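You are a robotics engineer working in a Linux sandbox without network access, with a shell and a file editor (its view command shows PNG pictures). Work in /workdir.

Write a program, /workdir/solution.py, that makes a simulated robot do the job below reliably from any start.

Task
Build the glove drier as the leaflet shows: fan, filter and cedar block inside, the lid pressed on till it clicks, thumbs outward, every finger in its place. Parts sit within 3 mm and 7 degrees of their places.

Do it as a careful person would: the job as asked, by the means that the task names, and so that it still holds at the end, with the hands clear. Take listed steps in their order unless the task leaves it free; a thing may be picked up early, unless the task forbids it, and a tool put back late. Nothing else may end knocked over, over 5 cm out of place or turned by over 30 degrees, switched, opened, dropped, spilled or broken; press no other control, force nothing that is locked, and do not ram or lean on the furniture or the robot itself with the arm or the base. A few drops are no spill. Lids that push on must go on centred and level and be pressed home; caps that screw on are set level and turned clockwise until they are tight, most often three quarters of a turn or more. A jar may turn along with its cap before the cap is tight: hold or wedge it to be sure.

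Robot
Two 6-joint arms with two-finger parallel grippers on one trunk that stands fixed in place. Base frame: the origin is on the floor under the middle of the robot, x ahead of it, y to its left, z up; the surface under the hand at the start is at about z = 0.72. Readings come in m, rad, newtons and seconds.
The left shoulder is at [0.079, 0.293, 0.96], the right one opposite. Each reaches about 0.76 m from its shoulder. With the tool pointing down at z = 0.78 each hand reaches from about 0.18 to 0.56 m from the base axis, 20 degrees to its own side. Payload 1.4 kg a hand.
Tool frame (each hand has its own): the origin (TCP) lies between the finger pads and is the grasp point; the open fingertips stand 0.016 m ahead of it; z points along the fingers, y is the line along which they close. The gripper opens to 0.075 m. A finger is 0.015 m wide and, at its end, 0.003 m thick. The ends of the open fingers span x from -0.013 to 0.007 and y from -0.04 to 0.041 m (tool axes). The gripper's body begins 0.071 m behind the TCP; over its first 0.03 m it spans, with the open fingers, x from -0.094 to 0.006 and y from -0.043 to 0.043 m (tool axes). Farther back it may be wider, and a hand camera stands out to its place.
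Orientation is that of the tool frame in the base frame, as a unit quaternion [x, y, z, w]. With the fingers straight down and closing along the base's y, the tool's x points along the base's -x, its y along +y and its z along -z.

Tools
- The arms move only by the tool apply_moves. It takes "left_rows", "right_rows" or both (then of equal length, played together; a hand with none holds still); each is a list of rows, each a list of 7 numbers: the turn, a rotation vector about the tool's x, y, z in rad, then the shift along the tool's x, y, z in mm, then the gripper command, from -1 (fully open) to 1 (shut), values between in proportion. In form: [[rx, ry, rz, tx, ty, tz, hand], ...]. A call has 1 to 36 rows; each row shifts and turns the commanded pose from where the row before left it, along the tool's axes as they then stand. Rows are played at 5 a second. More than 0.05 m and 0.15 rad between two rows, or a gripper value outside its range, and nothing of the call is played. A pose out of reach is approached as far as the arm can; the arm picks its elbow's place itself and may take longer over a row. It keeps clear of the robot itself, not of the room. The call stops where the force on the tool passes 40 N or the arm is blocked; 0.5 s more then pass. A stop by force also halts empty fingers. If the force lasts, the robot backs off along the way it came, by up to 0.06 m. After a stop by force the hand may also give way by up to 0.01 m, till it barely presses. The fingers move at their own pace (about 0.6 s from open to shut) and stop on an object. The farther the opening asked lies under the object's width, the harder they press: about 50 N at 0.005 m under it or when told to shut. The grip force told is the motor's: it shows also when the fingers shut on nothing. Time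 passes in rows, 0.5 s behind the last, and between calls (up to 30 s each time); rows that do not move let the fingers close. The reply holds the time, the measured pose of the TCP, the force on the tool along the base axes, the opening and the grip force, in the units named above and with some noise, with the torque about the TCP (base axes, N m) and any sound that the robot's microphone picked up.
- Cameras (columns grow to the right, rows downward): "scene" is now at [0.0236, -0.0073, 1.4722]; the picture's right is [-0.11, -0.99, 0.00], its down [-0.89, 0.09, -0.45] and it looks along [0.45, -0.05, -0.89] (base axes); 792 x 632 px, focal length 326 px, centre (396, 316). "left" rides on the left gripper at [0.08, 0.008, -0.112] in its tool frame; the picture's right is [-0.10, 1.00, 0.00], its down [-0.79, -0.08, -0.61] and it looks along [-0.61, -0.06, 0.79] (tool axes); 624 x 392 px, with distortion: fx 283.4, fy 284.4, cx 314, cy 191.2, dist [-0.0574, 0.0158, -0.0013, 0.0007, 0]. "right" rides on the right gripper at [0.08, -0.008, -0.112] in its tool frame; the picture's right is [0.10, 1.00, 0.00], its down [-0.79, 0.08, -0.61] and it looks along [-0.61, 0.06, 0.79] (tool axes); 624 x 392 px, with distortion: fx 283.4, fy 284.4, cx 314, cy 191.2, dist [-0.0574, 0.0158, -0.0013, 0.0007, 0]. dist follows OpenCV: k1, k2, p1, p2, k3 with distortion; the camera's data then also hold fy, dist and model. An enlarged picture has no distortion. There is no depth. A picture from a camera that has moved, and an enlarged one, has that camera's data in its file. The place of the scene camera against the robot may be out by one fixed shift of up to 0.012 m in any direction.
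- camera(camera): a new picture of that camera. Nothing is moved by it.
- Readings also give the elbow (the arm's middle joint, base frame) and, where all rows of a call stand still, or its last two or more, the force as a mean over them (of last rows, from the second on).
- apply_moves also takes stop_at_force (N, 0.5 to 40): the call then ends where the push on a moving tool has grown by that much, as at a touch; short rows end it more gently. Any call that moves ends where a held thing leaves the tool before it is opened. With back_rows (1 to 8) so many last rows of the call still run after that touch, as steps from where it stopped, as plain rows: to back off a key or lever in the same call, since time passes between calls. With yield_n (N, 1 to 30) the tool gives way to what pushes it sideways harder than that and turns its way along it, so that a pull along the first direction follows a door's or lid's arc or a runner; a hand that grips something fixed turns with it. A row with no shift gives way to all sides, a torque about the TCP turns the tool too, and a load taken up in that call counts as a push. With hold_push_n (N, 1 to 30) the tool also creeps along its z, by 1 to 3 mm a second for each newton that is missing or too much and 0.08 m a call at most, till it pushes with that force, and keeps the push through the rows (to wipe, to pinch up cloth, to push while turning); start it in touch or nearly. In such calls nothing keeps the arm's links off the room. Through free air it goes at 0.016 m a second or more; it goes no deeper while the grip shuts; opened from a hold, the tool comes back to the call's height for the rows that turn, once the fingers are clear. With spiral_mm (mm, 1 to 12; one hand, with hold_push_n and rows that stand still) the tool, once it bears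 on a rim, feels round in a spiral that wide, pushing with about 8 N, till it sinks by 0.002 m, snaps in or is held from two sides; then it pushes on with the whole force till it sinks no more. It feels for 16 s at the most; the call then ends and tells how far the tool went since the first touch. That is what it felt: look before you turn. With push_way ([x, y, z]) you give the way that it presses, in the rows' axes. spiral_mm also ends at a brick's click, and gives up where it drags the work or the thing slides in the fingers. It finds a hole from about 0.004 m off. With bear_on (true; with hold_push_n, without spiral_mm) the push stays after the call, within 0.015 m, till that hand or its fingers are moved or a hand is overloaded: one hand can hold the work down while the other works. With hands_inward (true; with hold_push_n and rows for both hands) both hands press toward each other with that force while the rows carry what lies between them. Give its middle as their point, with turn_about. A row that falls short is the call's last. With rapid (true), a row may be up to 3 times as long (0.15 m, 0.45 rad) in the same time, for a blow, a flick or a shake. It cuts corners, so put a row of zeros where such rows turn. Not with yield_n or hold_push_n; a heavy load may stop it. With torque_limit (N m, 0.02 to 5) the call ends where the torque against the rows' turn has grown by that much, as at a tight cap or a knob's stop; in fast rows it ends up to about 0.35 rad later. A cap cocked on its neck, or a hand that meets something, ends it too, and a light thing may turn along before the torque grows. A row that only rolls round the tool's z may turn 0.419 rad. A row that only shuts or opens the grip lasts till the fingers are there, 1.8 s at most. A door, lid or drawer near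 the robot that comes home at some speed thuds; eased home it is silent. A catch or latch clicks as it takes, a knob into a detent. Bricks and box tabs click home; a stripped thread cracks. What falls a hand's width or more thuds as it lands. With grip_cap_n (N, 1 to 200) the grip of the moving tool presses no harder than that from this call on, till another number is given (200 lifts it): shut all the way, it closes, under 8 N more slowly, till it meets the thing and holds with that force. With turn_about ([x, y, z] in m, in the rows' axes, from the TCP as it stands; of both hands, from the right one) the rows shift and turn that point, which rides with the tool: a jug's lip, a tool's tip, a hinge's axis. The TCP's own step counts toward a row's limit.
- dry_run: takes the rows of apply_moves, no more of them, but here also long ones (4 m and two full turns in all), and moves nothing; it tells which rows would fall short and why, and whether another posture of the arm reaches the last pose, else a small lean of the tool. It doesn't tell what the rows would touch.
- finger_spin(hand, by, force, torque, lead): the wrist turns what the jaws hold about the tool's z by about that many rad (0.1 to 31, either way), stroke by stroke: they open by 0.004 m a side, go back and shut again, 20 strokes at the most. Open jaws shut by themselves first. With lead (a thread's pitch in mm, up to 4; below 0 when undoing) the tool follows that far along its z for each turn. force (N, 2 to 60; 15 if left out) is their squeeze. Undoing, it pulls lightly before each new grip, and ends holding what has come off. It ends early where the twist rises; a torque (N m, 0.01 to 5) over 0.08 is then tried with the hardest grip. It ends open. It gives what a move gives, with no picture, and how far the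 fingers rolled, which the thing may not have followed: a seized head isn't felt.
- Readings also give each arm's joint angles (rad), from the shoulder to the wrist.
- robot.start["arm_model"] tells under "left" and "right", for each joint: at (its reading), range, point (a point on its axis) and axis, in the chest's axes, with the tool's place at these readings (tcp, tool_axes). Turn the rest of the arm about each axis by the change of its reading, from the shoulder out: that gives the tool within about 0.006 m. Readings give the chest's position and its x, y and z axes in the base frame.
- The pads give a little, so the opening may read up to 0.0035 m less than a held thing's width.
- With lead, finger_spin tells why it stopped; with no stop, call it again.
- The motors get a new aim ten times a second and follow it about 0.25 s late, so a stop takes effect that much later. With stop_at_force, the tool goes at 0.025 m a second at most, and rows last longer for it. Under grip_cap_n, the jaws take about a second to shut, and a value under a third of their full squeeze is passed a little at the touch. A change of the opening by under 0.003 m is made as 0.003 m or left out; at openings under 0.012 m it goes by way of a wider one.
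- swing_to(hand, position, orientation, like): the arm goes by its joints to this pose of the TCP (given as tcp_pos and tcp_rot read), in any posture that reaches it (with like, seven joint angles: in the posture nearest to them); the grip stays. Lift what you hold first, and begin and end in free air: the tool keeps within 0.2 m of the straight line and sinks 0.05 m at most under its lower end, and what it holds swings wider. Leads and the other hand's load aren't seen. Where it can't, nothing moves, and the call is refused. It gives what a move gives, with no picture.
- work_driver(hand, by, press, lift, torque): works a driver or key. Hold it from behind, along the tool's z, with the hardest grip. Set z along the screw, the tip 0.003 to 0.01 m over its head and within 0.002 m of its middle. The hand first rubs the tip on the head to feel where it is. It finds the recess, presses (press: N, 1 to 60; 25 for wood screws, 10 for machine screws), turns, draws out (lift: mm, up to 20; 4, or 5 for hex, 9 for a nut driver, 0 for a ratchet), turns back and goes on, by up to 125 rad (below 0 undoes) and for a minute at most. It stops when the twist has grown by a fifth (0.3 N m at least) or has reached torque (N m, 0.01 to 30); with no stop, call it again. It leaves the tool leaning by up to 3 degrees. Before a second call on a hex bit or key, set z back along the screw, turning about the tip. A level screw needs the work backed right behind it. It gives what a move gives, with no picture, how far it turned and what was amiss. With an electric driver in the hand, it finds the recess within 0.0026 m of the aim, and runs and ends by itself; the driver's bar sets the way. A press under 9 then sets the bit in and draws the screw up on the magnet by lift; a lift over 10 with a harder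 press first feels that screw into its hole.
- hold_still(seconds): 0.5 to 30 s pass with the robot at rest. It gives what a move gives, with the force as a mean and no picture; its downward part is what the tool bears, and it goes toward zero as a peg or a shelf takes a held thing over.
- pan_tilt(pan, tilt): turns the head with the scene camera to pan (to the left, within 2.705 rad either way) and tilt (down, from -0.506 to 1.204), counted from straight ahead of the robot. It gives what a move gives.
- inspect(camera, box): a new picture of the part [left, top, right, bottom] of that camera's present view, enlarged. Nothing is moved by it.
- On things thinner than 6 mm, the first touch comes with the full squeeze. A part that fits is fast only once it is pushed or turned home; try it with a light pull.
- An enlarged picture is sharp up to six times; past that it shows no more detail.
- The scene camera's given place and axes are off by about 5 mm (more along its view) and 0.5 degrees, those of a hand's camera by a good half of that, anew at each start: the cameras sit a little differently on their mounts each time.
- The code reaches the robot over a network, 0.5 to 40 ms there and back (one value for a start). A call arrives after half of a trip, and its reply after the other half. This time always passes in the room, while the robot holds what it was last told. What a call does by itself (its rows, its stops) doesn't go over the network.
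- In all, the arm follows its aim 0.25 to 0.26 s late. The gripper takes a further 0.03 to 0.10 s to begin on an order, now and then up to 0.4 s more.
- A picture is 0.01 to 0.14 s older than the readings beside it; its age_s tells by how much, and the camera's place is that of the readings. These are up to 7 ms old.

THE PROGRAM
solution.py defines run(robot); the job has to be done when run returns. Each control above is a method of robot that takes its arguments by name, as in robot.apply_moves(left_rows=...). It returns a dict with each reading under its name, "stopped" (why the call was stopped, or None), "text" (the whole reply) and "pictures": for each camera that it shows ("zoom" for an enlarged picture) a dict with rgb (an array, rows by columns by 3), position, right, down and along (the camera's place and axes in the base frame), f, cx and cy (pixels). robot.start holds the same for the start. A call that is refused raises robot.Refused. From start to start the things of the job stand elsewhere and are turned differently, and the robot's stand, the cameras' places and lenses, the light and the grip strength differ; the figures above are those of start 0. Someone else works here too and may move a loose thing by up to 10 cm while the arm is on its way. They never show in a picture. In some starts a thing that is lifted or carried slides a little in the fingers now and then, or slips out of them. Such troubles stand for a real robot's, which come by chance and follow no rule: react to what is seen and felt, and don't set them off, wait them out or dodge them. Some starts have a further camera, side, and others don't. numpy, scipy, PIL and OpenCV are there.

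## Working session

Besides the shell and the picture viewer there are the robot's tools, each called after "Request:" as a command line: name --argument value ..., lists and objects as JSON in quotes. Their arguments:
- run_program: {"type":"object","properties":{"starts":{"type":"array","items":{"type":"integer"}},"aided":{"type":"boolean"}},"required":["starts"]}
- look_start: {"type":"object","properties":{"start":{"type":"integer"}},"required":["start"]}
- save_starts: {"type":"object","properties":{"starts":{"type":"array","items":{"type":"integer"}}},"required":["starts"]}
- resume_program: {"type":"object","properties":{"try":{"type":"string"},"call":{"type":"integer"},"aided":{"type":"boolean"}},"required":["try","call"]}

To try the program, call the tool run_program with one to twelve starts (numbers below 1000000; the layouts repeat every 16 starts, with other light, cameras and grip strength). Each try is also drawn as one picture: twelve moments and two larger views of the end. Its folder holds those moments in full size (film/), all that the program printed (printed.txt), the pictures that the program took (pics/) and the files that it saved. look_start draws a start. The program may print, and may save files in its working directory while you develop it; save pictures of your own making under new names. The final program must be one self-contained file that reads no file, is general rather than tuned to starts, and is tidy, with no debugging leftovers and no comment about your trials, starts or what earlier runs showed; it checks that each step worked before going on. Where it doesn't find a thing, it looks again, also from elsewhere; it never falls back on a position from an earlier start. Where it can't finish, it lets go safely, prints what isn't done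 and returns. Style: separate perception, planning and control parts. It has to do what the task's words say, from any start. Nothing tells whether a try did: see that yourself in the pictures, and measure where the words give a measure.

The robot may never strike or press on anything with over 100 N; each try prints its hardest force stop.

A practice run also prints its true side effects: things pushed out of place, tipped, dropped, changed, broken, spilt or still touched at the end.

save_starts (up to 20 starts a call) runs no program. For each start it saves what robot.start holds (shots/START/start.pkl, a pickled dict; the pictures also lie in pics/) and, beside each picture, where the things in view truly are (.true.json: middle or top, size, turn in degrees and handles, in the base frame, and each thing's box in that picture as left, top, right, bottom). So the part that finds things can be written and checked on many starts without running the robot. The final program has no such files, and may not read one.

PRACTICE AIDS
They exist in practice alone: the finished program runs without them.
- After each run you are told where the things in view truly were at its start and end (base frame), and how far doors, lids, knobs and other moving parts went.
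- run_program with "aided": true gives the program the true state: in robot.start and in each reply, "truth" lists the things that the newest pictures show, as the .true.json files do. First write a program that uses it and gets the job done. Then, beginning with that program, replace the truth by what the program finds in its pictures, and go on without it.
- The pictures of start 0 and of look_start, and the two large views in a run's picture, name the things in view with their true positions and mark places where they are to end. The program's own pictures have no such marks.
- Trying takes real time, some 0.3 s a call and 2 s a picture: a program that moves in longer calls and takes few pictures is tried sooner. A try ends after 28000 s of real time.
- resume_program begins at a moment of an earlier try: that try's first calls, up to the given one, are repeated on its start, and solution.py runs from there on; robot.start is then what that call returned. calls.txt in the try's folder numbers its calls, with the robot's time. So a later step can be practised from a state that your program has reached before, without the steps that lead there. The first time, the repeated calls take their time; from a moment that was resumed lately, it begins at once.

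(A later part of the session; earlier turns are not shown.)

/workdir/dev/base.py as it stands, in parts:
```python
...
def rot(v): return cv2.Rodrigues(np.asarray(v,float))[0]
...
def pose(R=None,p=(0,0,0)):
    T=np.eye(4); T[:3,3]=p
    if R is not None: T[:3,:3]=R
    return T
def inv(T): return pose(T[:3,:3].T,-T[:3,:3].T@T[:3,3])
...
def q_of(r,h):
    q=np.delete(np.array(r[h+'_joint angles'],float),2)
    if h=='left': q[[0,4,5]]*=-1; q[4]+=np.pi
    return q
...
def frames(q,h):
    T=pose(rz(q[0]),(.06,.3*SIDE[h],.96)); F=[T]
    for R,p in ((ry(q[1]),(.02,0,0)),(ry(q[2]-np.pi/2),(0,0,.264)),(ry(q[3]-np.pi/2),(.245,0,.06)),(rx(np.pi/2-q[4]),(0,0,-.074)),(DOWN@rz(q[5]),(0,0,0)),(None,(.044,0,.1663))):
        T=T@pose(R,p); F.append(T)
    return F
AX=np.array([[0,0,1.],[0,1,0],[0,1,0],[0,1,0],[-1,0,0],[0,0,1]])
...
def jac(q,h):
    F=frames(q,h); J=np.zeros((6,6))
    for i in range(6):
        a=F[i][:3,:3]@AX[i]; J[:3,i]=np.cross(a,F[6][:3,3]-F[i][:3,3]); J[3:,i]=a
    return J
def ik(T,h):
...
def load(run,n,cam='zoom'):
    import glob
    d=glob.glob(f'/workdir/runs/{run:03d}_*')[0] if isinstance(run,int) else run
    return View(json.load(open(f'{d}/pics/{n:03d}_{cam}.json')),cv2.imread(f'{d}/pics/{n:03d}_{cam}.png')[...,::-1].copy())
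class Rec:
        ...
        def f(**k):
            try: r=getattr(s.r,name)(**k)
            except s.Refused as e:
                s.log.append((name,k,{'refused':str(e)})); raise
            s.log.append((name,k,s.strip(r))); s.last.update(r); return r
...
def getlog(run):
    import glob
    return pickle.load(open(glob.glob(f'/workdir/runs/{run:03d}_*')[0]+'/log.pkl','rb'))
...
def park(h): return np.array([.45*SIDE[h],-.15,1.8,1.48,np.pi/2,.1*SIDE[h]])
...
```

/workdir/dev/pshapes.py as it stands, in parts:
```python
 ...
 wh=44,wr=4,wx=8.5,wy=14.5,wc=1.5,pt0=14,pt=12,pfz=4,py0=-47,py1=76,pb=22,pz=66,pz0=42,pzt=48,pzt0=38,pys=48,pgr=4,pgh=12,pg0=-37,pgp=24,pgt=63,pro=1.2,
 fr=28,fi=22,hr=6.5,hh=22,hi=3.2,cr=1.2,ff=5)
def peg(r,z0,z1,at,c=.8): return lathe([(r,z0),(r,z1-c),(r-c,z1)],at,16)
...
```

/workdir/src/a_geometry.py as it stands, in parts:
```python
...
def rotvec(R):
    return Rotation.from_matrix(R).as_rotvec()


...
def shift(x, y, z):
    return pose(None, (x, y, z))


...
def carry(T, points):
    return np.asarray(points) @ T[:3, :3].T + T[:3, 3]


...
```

```bash
cd /workdir/dev && sed -i 's/ fr=28,fi=22/ wro=.8,pc=.8,kc=2,fr=28,fi=22/' pshapes.py && cat ba.py t6.py t2.py t3.py t7.py; cat ../solution.py; ls ../runs
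```

```text
from t1 import *
from scipy.spatial import cKDTree
def bundle(D,free,make,sights,priors,spreads,most=500,sig=3.,names=None,verbose=True):
    bodies={id(b):b for s in sights for b in list(s[1])+list(s[2]) if b.name in names}.values()
    D0=dict(D)
    for spread in spreads:
        SH={n:make(n,D) for n in names}
        for b in bodies: b.shape=SH[b.name]
        trees={n:cKDTree(np.c_[s.edge_points,s.edge_solid]) for n,s in SH.items() if len(s.edge_points)}; disp={n:{} for n in names}
        for k,p in enumerate(free):
            for n in USES[p]:
                if n not in trees: continue
                a=SH[n]; b=make(n,{**D,p:D[p]+.01}); key=lambda s:np.c_[s.edge_points,s.edge_solid,(s.edge_normals.sum(1))*.01]
                j=cKDTree(key(b)).query(key(a))[1]; d=(b.edge_points[j]-a.edge_points); d-=a.edge_ways*(d*a.edge_ways).sum(1)[:,None]; d[norm(d)>.1*MM]=0
                disp[n][k]=(d/.01,(b.edge_radius[j]-a.edge_radius)/.01)
        N=6*len(priors); H=np.zeros((N+len(free),)*2); g=np.zeros(len(H)); tot=[]
        for k,p in enumerate(priors): H[6*k:6*k+6,6*k:6*k+6]=p.information; g[6*k:6*k+6]=-p.information@p.offset()
        for k,p in enumerate(free): H[N+k,N+k]=sig**-2+20; g[N+k]=-(D[p]-D0[p])/sig**2
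        for s in sights:
            o=Outline(*s,most)
            if not len(o): continue
            goal,miss,cl=o.match(spread); w=o.world()
            act=[k for k,p in enumerate(priors) if o.view.frame.hangs_from(p.frame) or any(b.hangs_from(p.frame) for b in o.bodies)]
            J=np.c_[edge_jacobian(o,w,[priors[k] for k in act]),np.zeros((len(w),len(free)))]; cols=np.r_[[6*k+i for k in act for i in range(6)],N+np.arange(len(free))].astype(int)
            for bi,b in enumerate(o.bodies):
                m=np.flatnonzero(o.own==bi)
                if b.name not in trees or not len(m): continue
                sh=b.shape; dd=norm(o.local[m,None]-sh.edge_points[None]) if len(m)*len(sh.edge_points)<3e6 else None
                j=np.abs(dd-sh.edge_radius).argmin(1); bul=unit(o.local[m]-sh.edge_points[j])
                for k,(d,dr) in disp[b.name].items():
                    J[m,6*len(act)+k]=((o.view.project(w[m]+(d[j]+bul*dr[j,None])@b.T[:3,:3].T*.01)-o.view.project(w[m]))*o.normal[m]).sum(1)/.01
            wt=cl/(1+(miss/(.6*spread))**2)**2/(.5**2+(.05*MM*o.pixels_per_m)**2)
            H[np.ix_(cols,cols)]+=J.T@(J*wt[:,None]); g[cols]+=J.T@(miss*wt); tot.append(((cl>0)&(abs(miss)<1)).mean())
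        x=np.linalg.solve(H,g)
        for k,p in enumerate(priors): p.step(x[6*k:6*k+6])
        for k,p in enumerate(free): D[p]=float(D[p]+np.clip(x[N+k],-1.5,1.5))
        print('spread',spread,'inl',np.mean(tot).round(3),'step',np.abs(x[N:]).max().round(2) if free else '',flush=True)
    sd=np.sqrt(np.diag(np.linalg.inv(H)))[N:]
    print(', '.join(f'{p}={D[p]:.2f}'+('?' if s>.15 else '') for p,s in zip(free,sd)))
    SH={n:make(n,D) for n in names}
    for b in bodies: b.shape=SH[b.name]
USES={}
def uses(D,make,names):
    for n in names:
        class Spy(dict): pass
        base=make(n,D)
        for p in D:
            USES.setdefault(p,[])
            s=make(n,{**D,p:D[p]+.05})
            if s.planes.shape!=base.planes.shape or not np.allclose(np.sort(s.planes[:,3]),np.sort(base.planes[:,3]),atol=1e-8) or [x.radius for x in s.solids]!=[x.radius for x in base.solids]: USES[p].append(n)
from t5 import *
import os
if os.path.exists('D.json'): D.update(json.load(open('D.json')))
SH={n:make(n,D) for n in NAMES}; uses(D,make,NAMES)
sights=[]; pri=[]; keep=[]
R,W,v=t2.setup(7,0,SH); HV=handviews(R,W); tr=[b for b in W if b.name!='table']
sights.append((v,tr,W)); pri.append(Prior(v.frame,.01,.01))
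pri+=[Prior(b,(.003,.003,.002 if b.name=='lid' else .0001),(.0005,.0005,.02)) for b in W[2:] if b.name!='base']
R6=B.Run(6); H6=handviews(R6,W)[::2]
for o in HV+H6:
    pri.append(Prior(o['views'][0].frame,.01,.05)); sights+=[(x,o['tr'],o['sc']) for x in o['views']]
for s in (3,13):
    W2=world(s,SH); v2=conv(B.mosaic(f'/workdir/runs/004_start{s}')); sm=v2.shrunk(4); p=Prior(v2.frame,.012,.01); st=[b for b in W2 if b.name in('mat','base','long')]
    search([(sm,st,W2)],p,grid((.03,.003),(.03,.003),0,0,0,(.015,.005))); fit([(sm,st,W2)],[p]); fit([(v2,st,W2)],[p]); pri.append(p)
    for b in W2[2:]:
        p=Prior(b,(.005,.005,.0001),(.0005,.0005,.03))
        if b.name=='lid': search([(sm,[b],W2)],p,grid((.05,.003),(.05,.003),0,0,0,(.12,.03)))
        if b.name!='base': fit([(v2,[b],W2)],[p]); pri.append(p)
    sights.append((v2,[b for b in W2 if b.name!='table'],W2))
free=[p for p in D if USES[p] and p not in('lz','lt','pfz')]
t=time.time(); bundle(D,free,make,sights,pri,eval(sys.argv[1]),names=NAMES,most=400); print(time.time()-t,[(b.name,b.T[:3,3]) for b in W if b.name=='lid'])
json.dump(D,open('D.json','w')); pickle.dump((W,v,HV),open('/tmp/hv7.pkl','wb'))
ims=[draw(o['views'][1],o['tr'],o['sc'],gamma=.7) for o in HV]
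show(sheet([ims[k] for k in (2,3,6,9,15,22)],3,1872))
from t1 import *
SH={n:make(n,D) for n in NAMES}
def setup(run,s,SH=SH):
    R=B.Run(run); W=world(s,SH); by=lambda *n:[b for b in W if b.name in n]
    tiles=[]
    for i in R.ids:
        if R.log[i][0]=='inspect' and R.log[i][1]['camera']=='scene': tiles.append(R.view(i))
        elif tiles: break
        if tiles and R.log[i+1][0]!='inspect': break
    v=conv(B.stitch(tiles)); sm=v.shrunk(4); p=Prior(v.frame,.012,.01)
    search([(sm,by('mat','base'),W)],p,grid((.03,.003),(.03,.003),0,0,0,(.015,.005)))
    fit([(sm,by('mat','base','long'),W)],[p]);fit([(v,by('mat','base','long'),W)],[p],(4,2,1.3))
    for b in W[2:]:
        p=Prior(b,(.008,.008,.0001),(.001,.001,.05))
        if b.name=='lid': search([(sm,[b],W)],p,grid((.05,.003),(.05,.003),0,0,0,(.12,.03)))
        if b.name!='base': fit([(v,[b],W)],[p])
    return R,W,v
FING=[Shape([Solid(np.r_[box((-9,8),(0,s*5),(15,19)),box((-80,14),(0,s*26),(-75,-45))],BLACK,traced=False)]) for s in (1,-1)]
BODY=Shape([Solid(box((-96,10),48,(-100,-62)),BLACK,traced=False)])
def gripper(hand,w): return [Frame(shift(0,s*w/2,0),hand,f) for s,f in zip((1,-1),FING)]+[Frame(None,hand,BODY)]
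if __name__=='__main__':
    R,W,v=setup(6,0); out=[]; print([ (b.name,b.T[:3,3]) for b in W[2:3]])
    for i in R.ids:
        a=R.log[i][1]
        if a.get('box')!=[0,0,624,392]: continue
        h=a['camera']; r=R.reading(i); hv=conv(R.view(i)); T0=hv.frame.T.copy(); Tt=B.tcp_of(r,h)
        G=gripper(Frame(inv(T0)@Tt,hv.frame),.075); tr=[b for b in W if b.name not in('table','wrist')]
        p=Prior(hv.frame,.012,.05,axes=T0[:3,:3]); t=time.time()
        sc=search([(hv,tr,W+G)],p,grid(0,0,0,(.12,.012),(.12,.012),(.09,.03)),3)
        C=fit([(hv,tr,W+G)],[p],(6,5,3.5,2.5,1.6,1.2),150); o=Outline(hv,tr,W+G); ag=np.array(o.agreement(1)); g=ag[:,0]@ag[:,1]/ag[:,1].sum()
        e=twist(Tt,hv.frame.T@inv(T0)@Tt); out.append((h,i,B.q_of(r,h),Tt,T0,hv.frame.T.copy(),g,r))
        if len(out)%6==0: print(h,i,round(g,2),(e[:3]*1000).round(1),(e[3:]/DEG).round(2),(np.sqrt(np.diag(C))*1000).round(2),round(time.time()-t,2))
    print(np.array([o[6] for o in out]).round(2)); print((inv(out[0][3])@out[0][4]),hv.f,hv.centre,hv.size)
    pickle.dump(out,open('kin6.pkl','wb'))
from dv import *
out=pickle.load(open(sys.argv[1] if len(sys.argv)>1 else 'kin6.pkl','rb'))
def chain(q,h,links):
    F=B.frames(q,h); T=np.eye(4); prev=np.eye(4)
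    for k in range(7):
        T=twisted(T@inv(prev)@F[k],links[k]) if links is not None else F[k]; prev=F[k]
    return T
def grav(q,h):
    F=B.frames(q,h); ms=[(1,(0,0,.13),1.2),(2,(.12,0,.05),.9),(3,(0,0,-.04),.45),(4,(0,0,-.02),.4),(5,(0.005,0,.07),.6)]
    tau=np.zeros(6)
    for k,p,m in ms:
        c=carry(F[k],p)
        for j in range(k+1): tau[j]+=np.cross(c-F[j][:3,3],(0,0,-9.81*m))@(F[j][:3,:3]@B.AX[j])
    return tau
for h in ('left','right'):
    O=[o for o in out if o[0]==h]; Q=np.array([B.ik(o[3],h) for o in O]); M=np.mean([inv(o[3])@o[4] for o in O],0); M=inv(O[0][3])@O[0][4]
    G=np.array([grav(q,h) for q in Q]); S=np.sign(np.diff(np.vstack([B.park(h),Q]),axis=0))
    for feats in ([],['grav'],['scale'],['grav','sgn'],['grav','scale'],['grav','tanh'],['grav','scale','sgn','tanh'],['grav','links']):
        def split(x):
            d={'off':x[:6],'eye':x[6:12],'base':x[12:18]}; k=18
            for f in feats: n=42 if f=='links' else 6; d[f]=x[k:k+n]; k+=n
            return d
        def res(x):
            d=split(x); r=[]
            for o,q,g,s in zip(O,Q,G,S):
                qq=q+d['off']+d.get('grav',0)*g+d.get('sgn',0)*s+d.get('scale',0)*(q-Q.mean(0))+d.get('tanh',0)*np.tanh(g/.05)
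                T=twisted(np.eye(4),d['base'])@twisted(chain(qq,h,d['links'].reshape(7,6) if 'links' in d else None)@M,d['eye'])
                e=twist(T@inv(M),o[5]@inv(M)); r.append(np.r_[e[:3]*1000,e[3:]*300])
            return np.r_[np.ravel(r),x/.05]
        x=least_squares(res,np.zeros(18+sum(42 if f=='links' else 6 for f in feats)),loss='soft_l1',max_nfev=12).x
        r=res(x)[:6*len(O)].reshape(-1,6); print(h,feats,'rms mm',r[:,:3].std(0).round(2),'deg',(r[:,3:].std(0)/300/DEG).round(2))
        if feats in(['grav'],['grav','scale','sgn','tanh']):
            for k,v in split(x).items(): print('    ',k,(v*1000).round(1))
from ba import *
FD=dict(zt=16,xf=6,xf2=6,xb0=-6,xb1=-37,z1=-14,t0=2.6,t1=7,z2=-52,t2=23,yi=1.5,yi1=.1,xb2=-62,rr=.8)
def fmake(name,d):
    g=type('g',(),d); s=1 if name=='fp' else -1
    xf1=g.xf+(g.xf2-g.xf)*(g.zt-g.z1)/(g.zt-g.z2)
    mid=box((g.xb1,xf1),(s*g.yi1,s*g.t1),(g.z1,g.z1)); lo=box((g.xb2,g.xf2),(s*g.yi,s*g.t2),(g.z2,g.z2))
    return Shape([Solid(np.r_[box((g.xb0,g.xf),(0,s*g.t0),(g.zt,g.zt)),mid],(42,42,42)),Solid(np.r_[mid,lo],(42,42,42)),
       Solid(np.r_[box((-62,g.xf2-1),(s*g.yi,s*(g.t2-1)),(-66,g.z2)),box((-90,-62),(s*g.yi,s*(g.t2-1)),(-66,-49)),box((-58,-50),(s*g.yi,s*15),(-38,-38))],(42,42,42),traced=False)],1*MM)
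SHF={n:fmake(n,FD) for n in('fp','fm')}; uses(FD,fmake,list(SHF))
BODY=Shape([Solid(box((-94,8),45,(-92,-66)),BLACK,traced=False)])
sights=[]; pri=[]; eyes={}
def add(key,h,r,hv):
    M=inv(B.tcp_of(r,h))@hv.frame.T
    if key not in eyes: eyes[key]=Frame(M); pri.append(Prior(eyes[key],.003,.005,pivot=np.zeros(3)))
    hv.frame=eyes[key]; w=r[h+'_width']
    F=[Frame(shift(0,s*w/2,0),None,SHF[n],n) for s,n in((1,'fp'),(-1,'fm'))]; sights.append((hv,F,F+[Frame(None,None,BODY)]))
R=B.Run(6)
for i in (104,105,107,108,110,111,113,114,270,271,273,274,276,277,279,280):
    h=R.log[i][1]['camera']; add((6,h),h,R.reading(i),conv(R.view(i)))
R=B.Run(7)
for i in (18,21,85,88,93,101,109): 
    h=R.log[i][1]['camera']; add((7,h),h,R.reading(i),conv(R.view(i)))
for s in range(1,16):
    d=pickle.load(open(f'/workdir/shots/{s}/start.pkl','rb'))
    for h in B.SIDE:
        p=d['pictures'][h]; K=np.array([[p['f'],0,p['cx']-.5],[0,p['fy'],p['cy']-.5],[0,0,1]]); K2=K.copy(); K2[1,1]=K[0,0]
        add((s+100,h),h,d,View(cv2.undistort(p['rgb'],K,np.array(p['dist']),None,K2),p['f'],K[:2,2],Frame(View.mount(p))))
        if s<3: print(h,eyes[(s+100,h)].T[:3,3],p['f'],p['cx'],p['cy'])
for p in pri:
    ss=[s for s in sights if s[0].frame is p.frame]
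    search(ss[:1],p,grid((.006,.0007),(.006,.0007),(.006,.0015),0,0,0),1.5); fit(ss,[p],(5,3,2))
bundle(FD,[p for p in FD if USES[p] and p not in('xb2',)],fmake,sights,pri,(6,5,4,3,3,2,2,2,1.5,1.5),names=list(SHF))
O=np.array([p.offset() for p in pri]); print(O[:4]*1000); print(O.mean(0)*1000,O.std(0)*1000)
show(sheet([draw(*sights[k],gamma=.55) for k in (1,3,4,6,13,30)],3,1700))
import sys; sys.path.insert(0,'/workdir/dev')
from base import *
def run(robot):
    rb=Rec(robot); rng=np.random.default_rng(2)
    for h in SIDE: goj(rb,h,park(h))
    rb.pan_tilt(pan=0.,tilt=1.05); rb.hold_still(seconds=.5)
    v=scene_tiles(rb)
    TG={'left':[(.303,.202,.77,2.2)]*2+[(.248,.256,.76,4),(.47,.09,.74,3.5),(.47,0,.745,4),(.29,.09,.745,4),(.29,.02,.75,4),(.417,.377,.74,3.5),(.32,.31,.76,3),(.525,.22,.75,3)],
        'right':[(.392,-.288,.77,2.2)]*2+[(.254,-.39,.76,3),(.47,-.08,.75,2.5),(.47,-.08,.75,2.5),(.407,-.45,.745,2.5),(.422,-.165,.755,3.5),(.32,-.37,.74,3.5)]}
    for h in SIDE:
        s=SIDE[h]
        for *p,zoom in TG[h]:
            n=0; p=np.array(p)
            for _ in range(3000):
                R=tool((0,0,0),rng.uniform(-2.2,2.2),rng.uniform(-.6,.6),rng.uniform(-.3,.3))[:3,:3]
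                T=pose(R,p-R@(np.array([.08,0,-.112])+unit([rng.uniform(-.3,0),rng.uniform(-.1,.1),1])*rng.uniform(.2,.25))); q=ik(T,h)
                if q is None or (q<LIM[:,0]+.1).any() or (q>LIM[:,1]-.1).any() or q[2]<.55: continue
                q0=q_of(rb.last,h); path=[fk(q0+(q-q0)*t,h) for t in np.linspace(0,1,12)]
                pts=np.vstack([ap(P,[(0,.04,.016),(0,-.04,.016),(.1,0,-.11),(-.095,.07,-.06),(-.095,-.07,-.06),(-.04,0,-.2)]) for P in path])
                if pts[:,2].min()<.828 or pts[:,0].max()>.6 or abs(pts[:,1]).max()>.54 or ((pts[:,0]<.18)&(pts[:,2]<.92)).any(): continue
                goj(rb,h,q,still=3); hv=View(rb.inspect(camera=h,box=[0,0,624,392])['pictures']['zoom']); n+=1
                uv=(hv.proj(p)-hv.c)*283.4/hv.f+(314,191); w=624/zoom; hh=392/zoom
                x,y=np.clip(uv[0]-w/2,0,624-w),np.clip(uv[1]-hh/2,0,392-hh)
                rb.inspect(camera=h,box=[int(x),int(y),int(x+w),int(y+hh)])
                if n==5: break
        goj(rb,h,park(h))
    # gripper portraits
    h='left'; cam=v.T[:3,3]
    for want,g in (((0,1,0),1),((0,-1,0),1),((1,0,0),.5),((-1,0,0),.5),((.5,.8,.3),-1),((-.5,.7,.5),-1)):
        best=None
        for _ in range(6000):
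            q=rng.uniform((-1.2,-.6,.9,-1.4,.2,-1.9),(0,.8,2.6,1.4,2.9,1.9)); T=fk(q,h); p=T[:3,3]
            if not(.25<p[0]<.45 and -.12<p[1]<.1 and 1.0<p[2]<1.2): continue
            c=unit(cam-p)@T[:3,:3]@unit(want)
            if best is None or c>best[0]: best=(c,q,p)
        goj(rb,h,best[1],g,still=3); c=ap(fk(best[1],h),(-.02,0,-.05)); uv=v.proj(c)
        for z in (4,2): x,y=int(uv[0]-396/z),int(uv[1]-316/z); rb.inspect(camera='scene',box=[x,y,x+792//z,y+632//z])
        rb.inspect(camera=h,box=[0,0,624,392])
    rb.save()
002_start0
003_start0
004_start0
004_start13
004_start3
005_start0
006_start0
007_start16
```

View /workdir/start0/pics/000_scene.png

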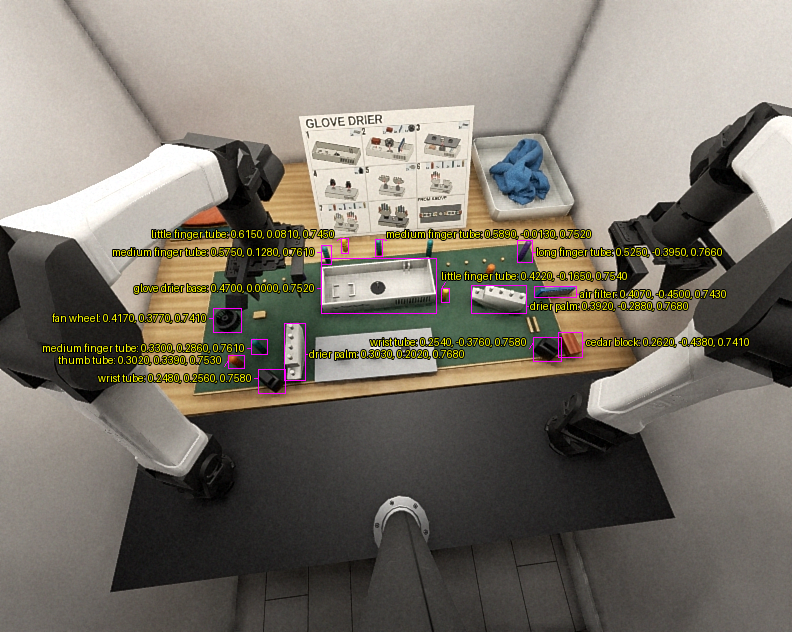

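```bash
cd /workdir/dev && cat t1.py t5.py | head -60; timeout 560 python3 t6.py "(3,3,2,2,2,1.5,1.5,1.5)"
```

```text
from dv import *
exec(open('/workdir/dev/pshapes.py').read())
def world(s,SH):
    W=[]; T=truth(s); b=np.array(T[0]['centre']); b[2]=.729
    W=[Frame(pose(None,b),None,SH[n],n) for n in ('mat','table')]+[Frame(pose(None,b+(-.156,0,.006)),None,SH['lid'],'lid')]
    for t in T:
        k=KIND[t['name']]; sh=SH[k]
        if t['tilt']: continue
        R=rot(Z*(t['yaw']+(90 if k in('base','filter') else -90))*DEG)
        W.append(Frame(pose(R,np.array(t['centre'])-R@sh.centre),None,sh,k))
    return W
NAMES=['mat','table','base','lid','wrist','palm','fan','cedar','filter','thumb','little','medium','long']
if __name__=='__main__':
    t=time.time(); SH={n:make(n,D) for n in NAMES}; print(time.time()-t)
    W=world(0,SH); v=conv(B.mosaic('/workdir/runs/004_start0')); T0=v.frame.T.copy()
    by=lambda *n:[b for b in W if b.name in n]
    t=time.time(); s=v.shrunk(4); p=Prior(v.frame,.012,.01)
    print(search([(s,by('mat','base'),W)],p,grid((.03,.003),(.03,.003),0,0,0,(.015,.005))),time.time()-t)
    fit([(s,by('mat','base','long'),W)],[p]);fit([(v,by('mat','base','long'),W)],[p],(4,2,1.3)); print(p.offset(),time.time()-t)
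    ims=[]
    for n in ('base','lid','palm','wrist','fan','cedar','medium'):
        b=by(n)[-1]; c=v.cropped(carry(b.T,b.shape.corners),45); p=Prior(b,(.008,.008,.0003),(.003,.003,.03)); search([(c,[b],W)],p,grid((.02,.001),(.02,.001),0,0,0,(.04,.01))) if n=="lid" else 0; fit([(c,[b],W)],[p]); print(n,p.offset()*1000,Outline(c,[b],W).agreement())
        ims.append(draw(c,[b],W,s=min(800/c.size[0],400/c.size[1]) if n in('base','lid') else min(400/c.size[0],400/c.size[1]),most=900))
    show(sheet([np.hstack([sheet(ims[:2],2)]),sheet(ims[2:6],4)],1))
from ba import *
import t2
t2.FING[:]=[Shape([Solid(np.r_[box((-9,10),(-s,s*5),(15,21)),box((-62,12),(-s,s*19),(-40,-39)),box((-95,12),(0,s*27),(-68,-48))],BLACK,traced=False)]) for s in (1,-1)]
def handviews(R,W):
    out=[]; last=None
    for i in R.ids:
        a=R.log[i][1]; h=a['camera']
        if h=='scene': continue
        r=R.reading(i); hv=conv(R.view(i)); T0=hv.frame.T.copy(); Tt=B.tcp_of(r,h)
        if Tt[2,3]>.99: continue
        tr=[b for b in W if b.name!='table']
        if a.get('box')==[0,0,624,392]:
            G=t2.gripper(Frame(inv(T0)@Tt,hv.frame),r[h+'_width']); p=Prior(hv.frame,.012,.05,axes=T0[:3,:3])
            search([(hv,tr,W+G)],p,grid(0,0,0,(.12,.012),(.12,.012),(.09,.03)),3)
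            fit([(hv,tr,W+G)],[p],(6,5,3.5,2.5,1.6,1.2),150)
            last=dict(h=h,i=i,r=r,Tt=Tt,T0=T0,views=[hv],prior=p,tr=tr,sc=W+G); out.append(last)
        elif last and last['r'] is r:
            hv.frame=last['views'][0].frame; last['views'].append(hv)
    return out
if __name__=='__main__':
    R,W,v=t2.setup(7,0); HV=handviews(R,W); pickle.dump((W,v,HV),open('/tmp/hv7.pkl','wb'))
    ims=[draw(o['views'][1],o['tr'],o['sc'],gamma=.7) for o in HV]
    show(sheet([ims[k] for k in (0,1,2,3,6,8,9,11,13,15,19,22)],3,1872))
spread 3 inl 0.659 step 0.58
spread 3 inl 0.731 step 0.39
spread 2 inl 0.742 step 0.13
spread 2 inl 0.744 step 0.08
spread 2 inl 0.746 step 0.07
spread 1.5 inl 0.749 step 0.09
spread 1.5 inl 0.749 step 0.07
spread 1.5 inl 0.749 step 0.06
mx0=-230.33, mx1=109.85, my=440.38, mb=4.16, pr=4.06, ph=10.16, bx=8.60, by=14.60, bh=12.33, bpx=-44.82, bpy=300.36, rx0=-164.91, rx1=-125.14, ry0=-362.42, ry1=-378.01, rw=3.10, rh=8.37, wall=4.31, floor=8.02, dr=18.83, dh=12.35, pinr=2.63, pinh=34.26, cy=88.14, cix=15.66, ciy=25.68, ct=2.79, ch=16.05, cl=12.18, sy=-80.01, sg=4.32, st=4.19, sx=43.00, sh=35.32, kr=13.97, kh=20.18, gx=9.04, gy=15.07, gh=18.04, gp=72.12, gc=1.25, ox=4.89, oy=10.92, wh=40.39, wr=4.68, wx=9.00, wy=14.98, wc=1.17, pt0=13.85, pt=14.06, py0=-47.88, py1=75.19, pb=21.80, pz=61.06, pz0=30.98, pzt=37.02, pzt0=29.68, pys=47.90, pgr=4.41, pgh=17.02, pg0=-36.00, pgp=24.05, pgt=64.22, pro=0.58, wro=0.59, pc=1.04, kc=1.80, fr=27.92, cr=1.15, ff=3.61
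88.45648717880249 [('lid', array([0.2899, 0.0219, 0.7363]))]
```

View /tmp/a.png

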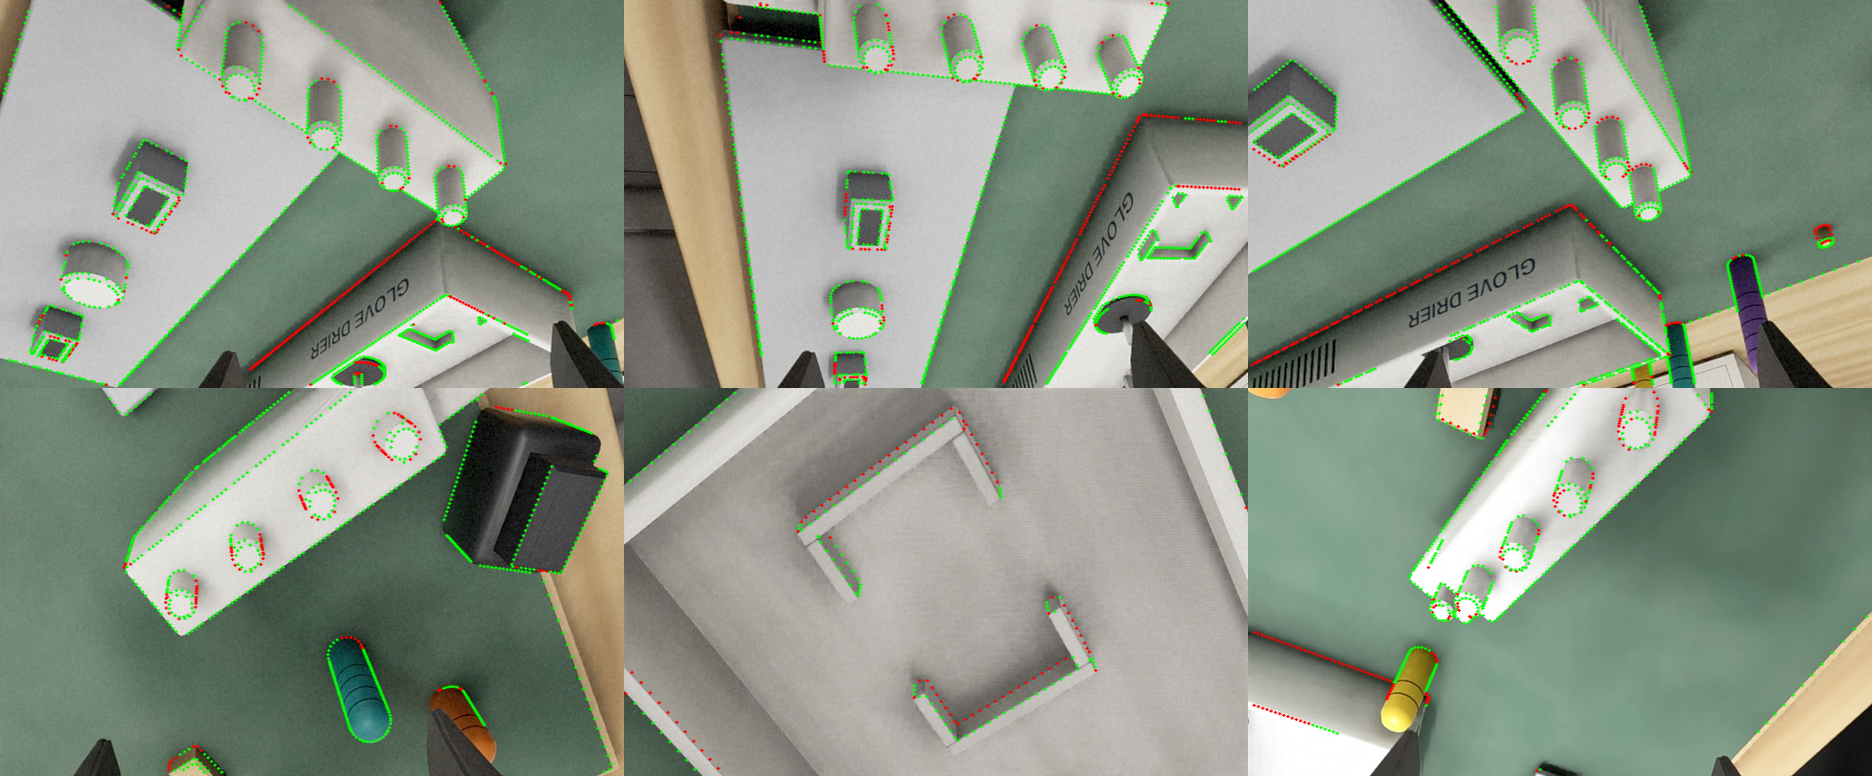

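```bash
cd /workdir/dev && sed -i 's/^SH={n:make(n,D) for n in NAMES}$/D.update(json.load(open("\/workdir\/dev\/D.json"))); SH={n:make(n,D) for n in NAMES}/' t2.py && timeout 500 python3 t2.py | tail -12 && timeout 500 python3 t3.py
```

```text
right 216 0.87 [-0.3 -1.3 -2.4] [1.15 2.8  1.  ] [0.27 0.4  0.16 1.37 0.58 0.49] 0.28
right 231 0.87 [ 9.8  1.4 -2. ] [-2.62  1.72  1.53] [0.49 0.35 0.16 0.78 1.01 0.9 ] 0.31
right 243 0.82 [ 8.1  2.2 -3.1] [-2.56  1.29  1.78] [0.33 0.36 0.18 0.82 0.77 0.76] 0.31
right 255 0.75 [ 1.7  2.5 -1.2] [-2.75  0.2   2.01] [0.29 0.3  0.29 0.64 0.68 1.26] 0.34
right 267 0.81 [ 6.5  0.4 -0.3] [-1.76  2.46  1.11] [0.39 0.47 0.24 1.03 0.83 0.86] 0.31
[0.78 0.88 0.78 0.85 0.84 0.79 0.83 0.86 0.76 0.84 0.79 0.78 0.84 0.81 0.8  0.81 0.84 0.74 0.78 0.83 0.83 0.85 0.73 0.84 0.83 0.81 0.83 0.83 0.77 0.82 0.84 0.86 0.81
 0.77 0.65 0.85 0.76 0.77 0.8  0.83 0.88 0.93 0.84 0.79 0.9  0.81 0.87 0.87 0.8  0.8  0.87 0.82 0.81 0.87 0.84 0.79 0.91 0.83 0.72 0.82 0.87 0.85 0.82 0.73 0.85 0.75
 0.81 0.74 0.84 0.86 0.86 0.81]
[[-0.098  -0.7872 -0.6089  0.0798]
 [ 0.9952 -0.0775 -0.06    0.0079]
 [ 0.0001 -0.6119  0.791  -0.1112]
 [ 0.      0.      0.      1.    ]] 266.6 [314.3 187.8] [624 388]
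left [] rms mm [0.84 0.74 0.52] deg [0.2  0.18 0.18]
left ['grav'] rms mm [0.78 0.71 0.47] deg [0.17 0.14 0.18]
     off [ 3.2 11.3  7.5  4.1  5.3 10.5]
     eye [ 0.  -2.6 -5.4  1.  -9.8  5.5]
     base [ 22.5   0.7  -3.9   0.5 -21.6  -2.9]
     grav [-0.   0.5 -0.6 12.  15.6  8.7]
left ['scale'] rms mm [0.8  0.75 0.5 ] deg [0.18 0.15 0.17]
left ['grav', 'sgn'] rms mm [0.71 0.69 0.44] deg [0.13 0.15 0.13]
left ['grav', 'scale'] rms mm [0.77 0.73 0.45] deg [0.17 0.14 0.17]
left ['grav', 'tanh'] rms mm [0.75 0.72 0.47] deg [0.16 0.13 0.18]
left ['grav', 'scale', 'sgn', 'tanh'] rms mm [0.69 0.68 0.42] deg [0.12 0.13 0.13]
     off [ 3.1  6.5  4.2  1.6  5.4 10.1]
     eye [ 0.1 -2.4 -5.5  1.5 -9.5  5.3]
     base [ 23.2   0.2  -3.2  -0.4 -23.1  -3.1]
     grav [-0.   1.  -1.2 11.7 -6.6 -0.1]
     scale [ 1.3 -2.2  2.4  7.3  5.3 -0.1]
     sgn [-1.8 -0.8 -0.5 -1.  -1.8 -1.2]
     tanh [-0.   6.5  4.2  1.3  3.8 -1.3]
left ['grav', 'links'] rms mm [0.66 0.79 0.39] deg [0.17 0.14 0.16]
right [] rms mm [0.83 0.78 0.63] deg [0.21 0.19 0.16]
right ['grav'] rms mm [1.02 1.08 1.02] deg [0.21 0.2  0.17]
     off [-1.4  3.1  1.2 10.5  1.2  6.7]
     eye [ 1.7  3.4 -4.2  2.8 -2.3  6.4]
     base [12.6 -2.6  4.8 -2.  -0.3  2.3]
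     grav [0.  0.  6.9 2.1 0.9 0. ]
right ['scale'] rms mm [0.86 0.73 0.69] deg [0.16 0.15 0.16]
right ['grav', 'sgn'] rms mm [0.79 0.84 0.83] deg [0.16 0.16 0.12]
right ['grav', 'scale'] rms mm [0.82 0.82 0.88] deg [0.2  0.14 0.16]
right ['grav', 'tanh'] rms mm [0.81 0.98 0.84] deg [0.16 0.14 0.15]
right ['grav', 'scale', 'sgn', 'tanh'] rms mm [0.67 0.74 0.78] deg [0.17 0.13 0.12]
     off [-2.3  4.6  2.7 16.6 -0.2  6.8]
     eye [ 1.7  2.8 -3.6  2.5 -2.   6.8]
     base [18.8 -2.3  3.3 -1.4 -7.5  3.2]
     grav [-0.   0.1  4.5  1.1 -0.5  0. ]
     scale [ 3.1 -2.2 -3.   4.5  1.2  0.1]
     sgn [-1.8 -1.3  0.3  0.6 -1.3 -1.1]
     tanh [0.  4.6 2.7 3.7 1.9 0.6]
right ['grav', 'links'] rms mm [1.01 0.79 0.77] deg [0.23 0.21 0.17]
```

```bash
cd /workdir/dev && cat > t3.py <<'EOF'
from dv import *
out=pickle.load(open(sys.argv[1] if len(sys.argv)>1 else 'kin6.pkl','rb'))
def grav(q,h):
    F=B.frames(q,h); ms=[(1,(0,0,.13),1.2),(2,(.12,0,.05),.9),(3,(0,0,-.04),.45),(4,(0,0,-.02),.4),(5,(0.005,0,.07),.6)]
    tau=np.zeros(6)
    for k,p,m in ms:
        c=carry(F[k],p)
        for j in range(k+1): tau[j]+=np.cross(c-F[j][:3,3],(0,0,-9.81*m))@(F[j][:3,:3]@B.AX[j])
    return tau
def adj(F,T):  # twist in frame F -> world shift of T's origin, world turn
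    R=F[:3,:3]; A=np.zeros((6,6)); A[:3,:3]=R; A[3:,3:]=R; A[:3,3:]=np.cross(R.T,T[:3,3]-F[:3,3]).T; return A
for h in ('left','right'):
    O=[o for o in out if o[0]==h]; Q=np.array([B.ik(o[3],h) for o in O]); M=inv(O[0][3])@O[0][4]
    G=np.array([grav(q,h) for q in Q]); S=np.sign(np.diff(np.vstack([B.park(h),Q]),axis=0))
    E=[]; P=[]
    for o,q,g,s in zip(O,Q,G,S):
        T=o[5]@inv(M); T0=o[4]@inv(M); E.append(np.r_[T[:3,3]-T0[:3,3],rotvec(T[:3,:3]@T0[:3,:3].T)]); J=B.jac(q,h); F=B.frames(q,h)
        P.append(dict(off=J*.03,eye=adj(T0,T0)*[.004,.004,.004,.01,.01,.01],base=adj(shift(.4,0,.73),T0)*.012,grav=J*g*[0,.004,.004,.02,.02,.02],sgn=J*s*.002,scale=J*(q-Q.mean(0))*.01,tanh=J*np.tanh(g/.05)*.003,
          ecc=np.c_[J*np.sin(q),J*np.cos(q)]*.01,ecc2=np.c_[J*np.sin(2*q),J*np.cos(2*q)]*.005,links=np.hstack([adj(f,T0)*[.001,.001,.001,.004,.004,.004] for f in F[:6]]),
          flex=np.hstack([adj(f,T0)[:,3:]*(np.cross(T0[:3,3]-f[:3,3],-Z)@f[:3,:3])*.02 for f in F[:6]])))
    E=np.array(E); W=np.r_[[1/.0004]*3,[1/.0015]*3]
    print(h,'raw',(E.mean(0)*1000).round(1),(E.std(0)*1000).round(1))
    for feats in ([],['grav'],['scale'],['sgn'],['ecc'],['links'],['flex'],['sgn','grav'],['sgn','scale'],['sgn','ecc'],['sgn','ecc','ecc2'],['sgn','links'],['sgn','flex'],['sgn','grav','tanh'],['sgn','ecc','links'],['sgn','grav','ecc','links','flex']):
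        names=['off','eye','base']+feats; A=np.array([np.hstack([p[n] for n in names]) for p in P])*W[:,None]; r=[]
        for k in range(len(O)):
            m=np.arange(len(O))!=k; a=A[m].reshape(-1,A.shape[2]); x=np.linalg.solve(a.T@a+np.eye(a.shape[1]),a.T@(E[m]*W).ravel()); r.append(E[k]-A[k]@x/W)
        print(h,feats,'loo',(np.std(r,0)*1000).round(2))
        if feats==['sgn','ecc','links']: print('   off',(x[:6]*30).round(1),'eye',x[6:12].round(1),'base',(x[12:18]*12).round(1),'sgn',(x[18:24]*2).round(2),'ecc',(x[24:36]*10).round(1))
EOF
python3 t3.py
```

```text
left raw [ -2.6   1.2  -0.1   5.    2.9 -19.9] [2.4 3.7 2.  9.5 6.2 3.3]
left [] loo [0.72 0.98 0.6  2.92 3.84 3.31]
left ['grav'] loo [0.66 0.96 0.57 2.33 3.38 3.26]
left ['scale'] loo [0.67 0.99 0.58 2.43 3.65 3.32]
left ['sgn'] loo [0.66 0.95 0.5  2.36 3.3  2.63]
left ['ecc'] loo [0.63 1.03 0.57 2.48 3.6  3.47]
left ['links'] loo [0.69 1.05 0.5  3.   3.86 3.49]
left ['flex'] loo [0.69 1.07 0.57 2.08 3.33 3.78]
left ['sgn', 'grav'] loo [0.57 0.91 0.52 2.14 2.87 2.65]
left ['sgn', 'scale'] loo [0.59 0.95 0.53 2.24 3.24 2.81]
left ['sgn', 'ecc'] loo [0.58 0.98 0.54 2.22 3.14 2.98]
left ['sgn', 'ecc', 'ecc2'] loo [0.59 1.   0.54 2.21 3.17 3.11]
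left ['sgn', 'links'] loo [0.66 1.   0.45 2.46 3.28 2.92]
left ['sgn', 'flex'] loo [0.64 1.   0.53 1.87 2.85 3.15]
left ['sgn', 'grav', 'tanh'] loo [0.56 0.92 0.52 1.8  2.72 2.69]
left ['sgn', 'ecc', 'links'] loo [0.63 1.06 0.48 2.36 2.88 3.27]
   off [ 2.7 15.7  8.4 -6.8  9.5 20.9] eye [ 1.2 -0.2 -0.5  0.4  0.1  0.2] base [  6.1   0.5   3.1  -0.5 -20.3  -1.2] sgn [-1.9  -0.81 -0.47 -1.25 -2.35 -1.09] ecc [ 2.6 -4.1 -4.3  4.2 -3.4  0.3  1.3  1.1  9.1 16.1  0.3 -0.6]
left ['sgn', 'grav', 'ecc', 'links', 'flex'] loo [0.67 1.12 0.47 2.08 2.75 3.55]
right raw [  0.5  -4.    0.6 -14.6  45.9 -13.4] [ 2.4  3.9  2.2 19.   7.9  3. ]
right [] loo [0.9  0.98 0.61 3.47 4.06 2.92]
right ['grav'] loo [0.87 0.98 0.66 2.09 3.27 2.93]
right ['scale'] loo [0.88 1.01 0.65 2.34 3.66 3.01]
right ['sgn'] loo [0.86 0.85 0.49 2.51 3.83 2.18]
right ['ecc'] loo [0.93 1.03 0.69 2.28 3.71 3.2 ]
right ['links'] loo [0.93 1.02 0.6  3.49 4.17 3.23]
right ['flex'] loo [0.84 0.95 0.67 2.21 3.37 2.87]
right ['sgn', 'grav'] loo [0.83 0.85 0.5  1.89 3.13 2.22]
right ['sgn', 'scale'] loo [0.82 0.87 0.51 2.02 3.5  2.31]
right ['sgn', 'ecc'] loo [0.87 0.87 0.55 1.99 3.56 2.45]
right ['sgn', 'ecc', 'ecc2'] loo [0.9  0.9  0.56 2.02 3.42 2.64]
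right ['sgn', 'links'] loo [0.88 0.89 0.47 2.67 3.87 2.38]
right ['sgn', 'flex'] loo [0.82 0.83 0.52 1.89 3.28 2.27]
right ['sgn', 'grav', 'tanh'] loo [0.83 0.86 0.5  1.81 2.77 2.26]
right ['sgn', 'ecc', 'links'] loo [0.84 0.89 0.51 1.93 3.28 2.54]
   off [ 4.3  3.9 13.8 34.7 -7.5 16.6] eye [ 0.1  0.3 -0.7 -0.1 -0.   0.2] base [ 13.1   0.9  -0.6  -2.7 -10.1   5.3] sgn [-1.78 -1.22  0.21 -0.39 -1.64 -1.64] ecc [ 3.3 -4.1 -1.9  0.8  8.1 -0.6 -5.5  0.1 12.5 15.2  8.3 -0.4]
right ['sgn', 'grav', 'ecc', 'links', 'flex'] loo [0.84 0.87 0.5  1.86 3.35 2.54]
```

```bash
cd /workdir/dev && python3 - <<'EOF'
from base import *
L=getlog(5); print(len(L))
import collections
h=None; C=None
for i,(n,a,r) in enumerate(L):
    if n=='start': continue
    if 'clock' not in r: print(i,n,r.get('refused','')[:80]); continue
    hs=[k[:-5] for k in a if k.endswith('_rows')] or [a.get('hand',h)]; h=hs[0]
    if n=='swing_to': C=pose(Rotation.from_quat(a['orientation']).as_matrix(),a['position'])
    elif n=='apply_moves' and C is not None:
        for row in a[h+'_rows']: C=C@pose(rot(row[:3]),np.array(row[3:6])/1000)
    if C is None or i>75: continue
    c=ik(C,h); q=q_of(r,h)
    print(i,n[:5],len(a.get(h+'_rows',[])),round(r['clock'],1),'c',(c*1000).round().astype(int),'c-q',((c-q)*1000).round().astype(int),'p',(np.array(r[h+'_tcp_pos'])*1000).round(1),r[h+'_wrist_force'])
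EOF
```

```text
282
5 camera 
6 inspect 
7 inspect 
8 inspect 
9 inspect 
10 inspect 
11 inspect 
12 inspect 
13 inspect 
14 inspect 
15 inspect 
17 inspect 
18 inspect 
20 inspect 
21 inspect 
23 inspect 
24 inspect 
26 inspect 
27 inspect 
29 inspect 
30 inspect 
32 inspect 
33 inspect 
35 inspect 
36 inspect 
38 inspect 
39 inspect 
41 inspect 
42 inspect 
44 inspect 
45 inspect 
47 inspect 
48 inspect 
50 inspect 
51 inspect 
53 inspect 
54 inspect 
56 inspect 
57 inspect 
59 inspect 
61 inspect 
63 inspect 
65 inspect 
67 inspect 
69 inspect 
71 inspect 
73 inspect 
75 inspect 
77 inspect 
79 inspect 
81 inspect 
83 inspect 
85 inspect 
87 inspect 
89 inspect 
91 inspect 
93 inspect 
95 inspect 
97 inspect 
99 inspect 
101 inspect 
104 inspect 
105 inspect 
107 inspect 
108 inspect 
110 inspect 
111 inspect 
113 inspect 
114 inspect 
183 inspect 
184 inspect 
186 inspect 
187 inspect 
189 inspect 
190 inspect 
192 inspect 
193 inspect 
195 inspect 
196 inspect 
198 inspect 
199 inspect 
201 inspect 
202 inspect 
204 inspect 
205 inspect 
207 inspect 
208 inspect 
210 inspect 
211 inspect 
213 inspect 
214 inspect 
216 inspect 
217 inspect 
219 inspect 
220 inspect 
222 inspect 
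223 inspect 
225 inspect 
227 inspect 
229 inspect 
231 inspect 
233 inspect 
235 inspect 
237 inspect 
239 inspect 
241 inspect 
243 inspect 
245 inspect 
247 inspect 
249 inspect 
251 inspect 
253 inspect 
255 inspect 
257 inspect 
259 inspect 
261 inspect 
263 inspect 
265 inspect 
267 inspect 
270 inspect 
271 inspect 
273 inspect 
274 inspect 
276 inspect 
277 inspect 
279 inspect 
280 inspect 
```

```bash
cd /workdir/dev && python3 - <<'EOF'
from base import *
import glob
for run in (2,3,6):
    try: L=getlog(run)
    except Exception as e: print(run,e); continue
    h=None; C={}; k=0; print('run',run,len(L))
    for i,(n,a,r) in enumerate(L):
        if n=='start' or 'clock' not in r: continue
        hs=[k[:-5] for k in a if k.endswith('_rows')] or [a.get('hand',h)]; h=hs[0]
        if n=='swing_to': C[h]=pose(Rotation.from_quat(a['orientation']).as_matrix(),a['position'])
        elif n=='apply_moves' and h in C:
            for row in a[h+'_rows']: C[h]=C[h]@pose(rot(row[:3]),np.array(row[3:6])/1000)
        if h not in C or k>42: continue
        c=ik(C[h],h); q=q_of(r,h); k+=1
        print(i,n[:5],len(a.get(h+'_rows',[])),round(r['clock'],1),'c',(c*1000).round().astype(int),'c-q',((c-q)*1000).round().astype(int),(np.array(r[h+'_tcp_pos'])*1000).round(1))
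EOF
```

```text
2 [Errno 2] No such file or directory: '/workdir/runs/002_start0/log.pkl'
3 [Errno 2] No such file or directory: '/workdir/runs/003_start0/log.pkl'
run 6 282
```

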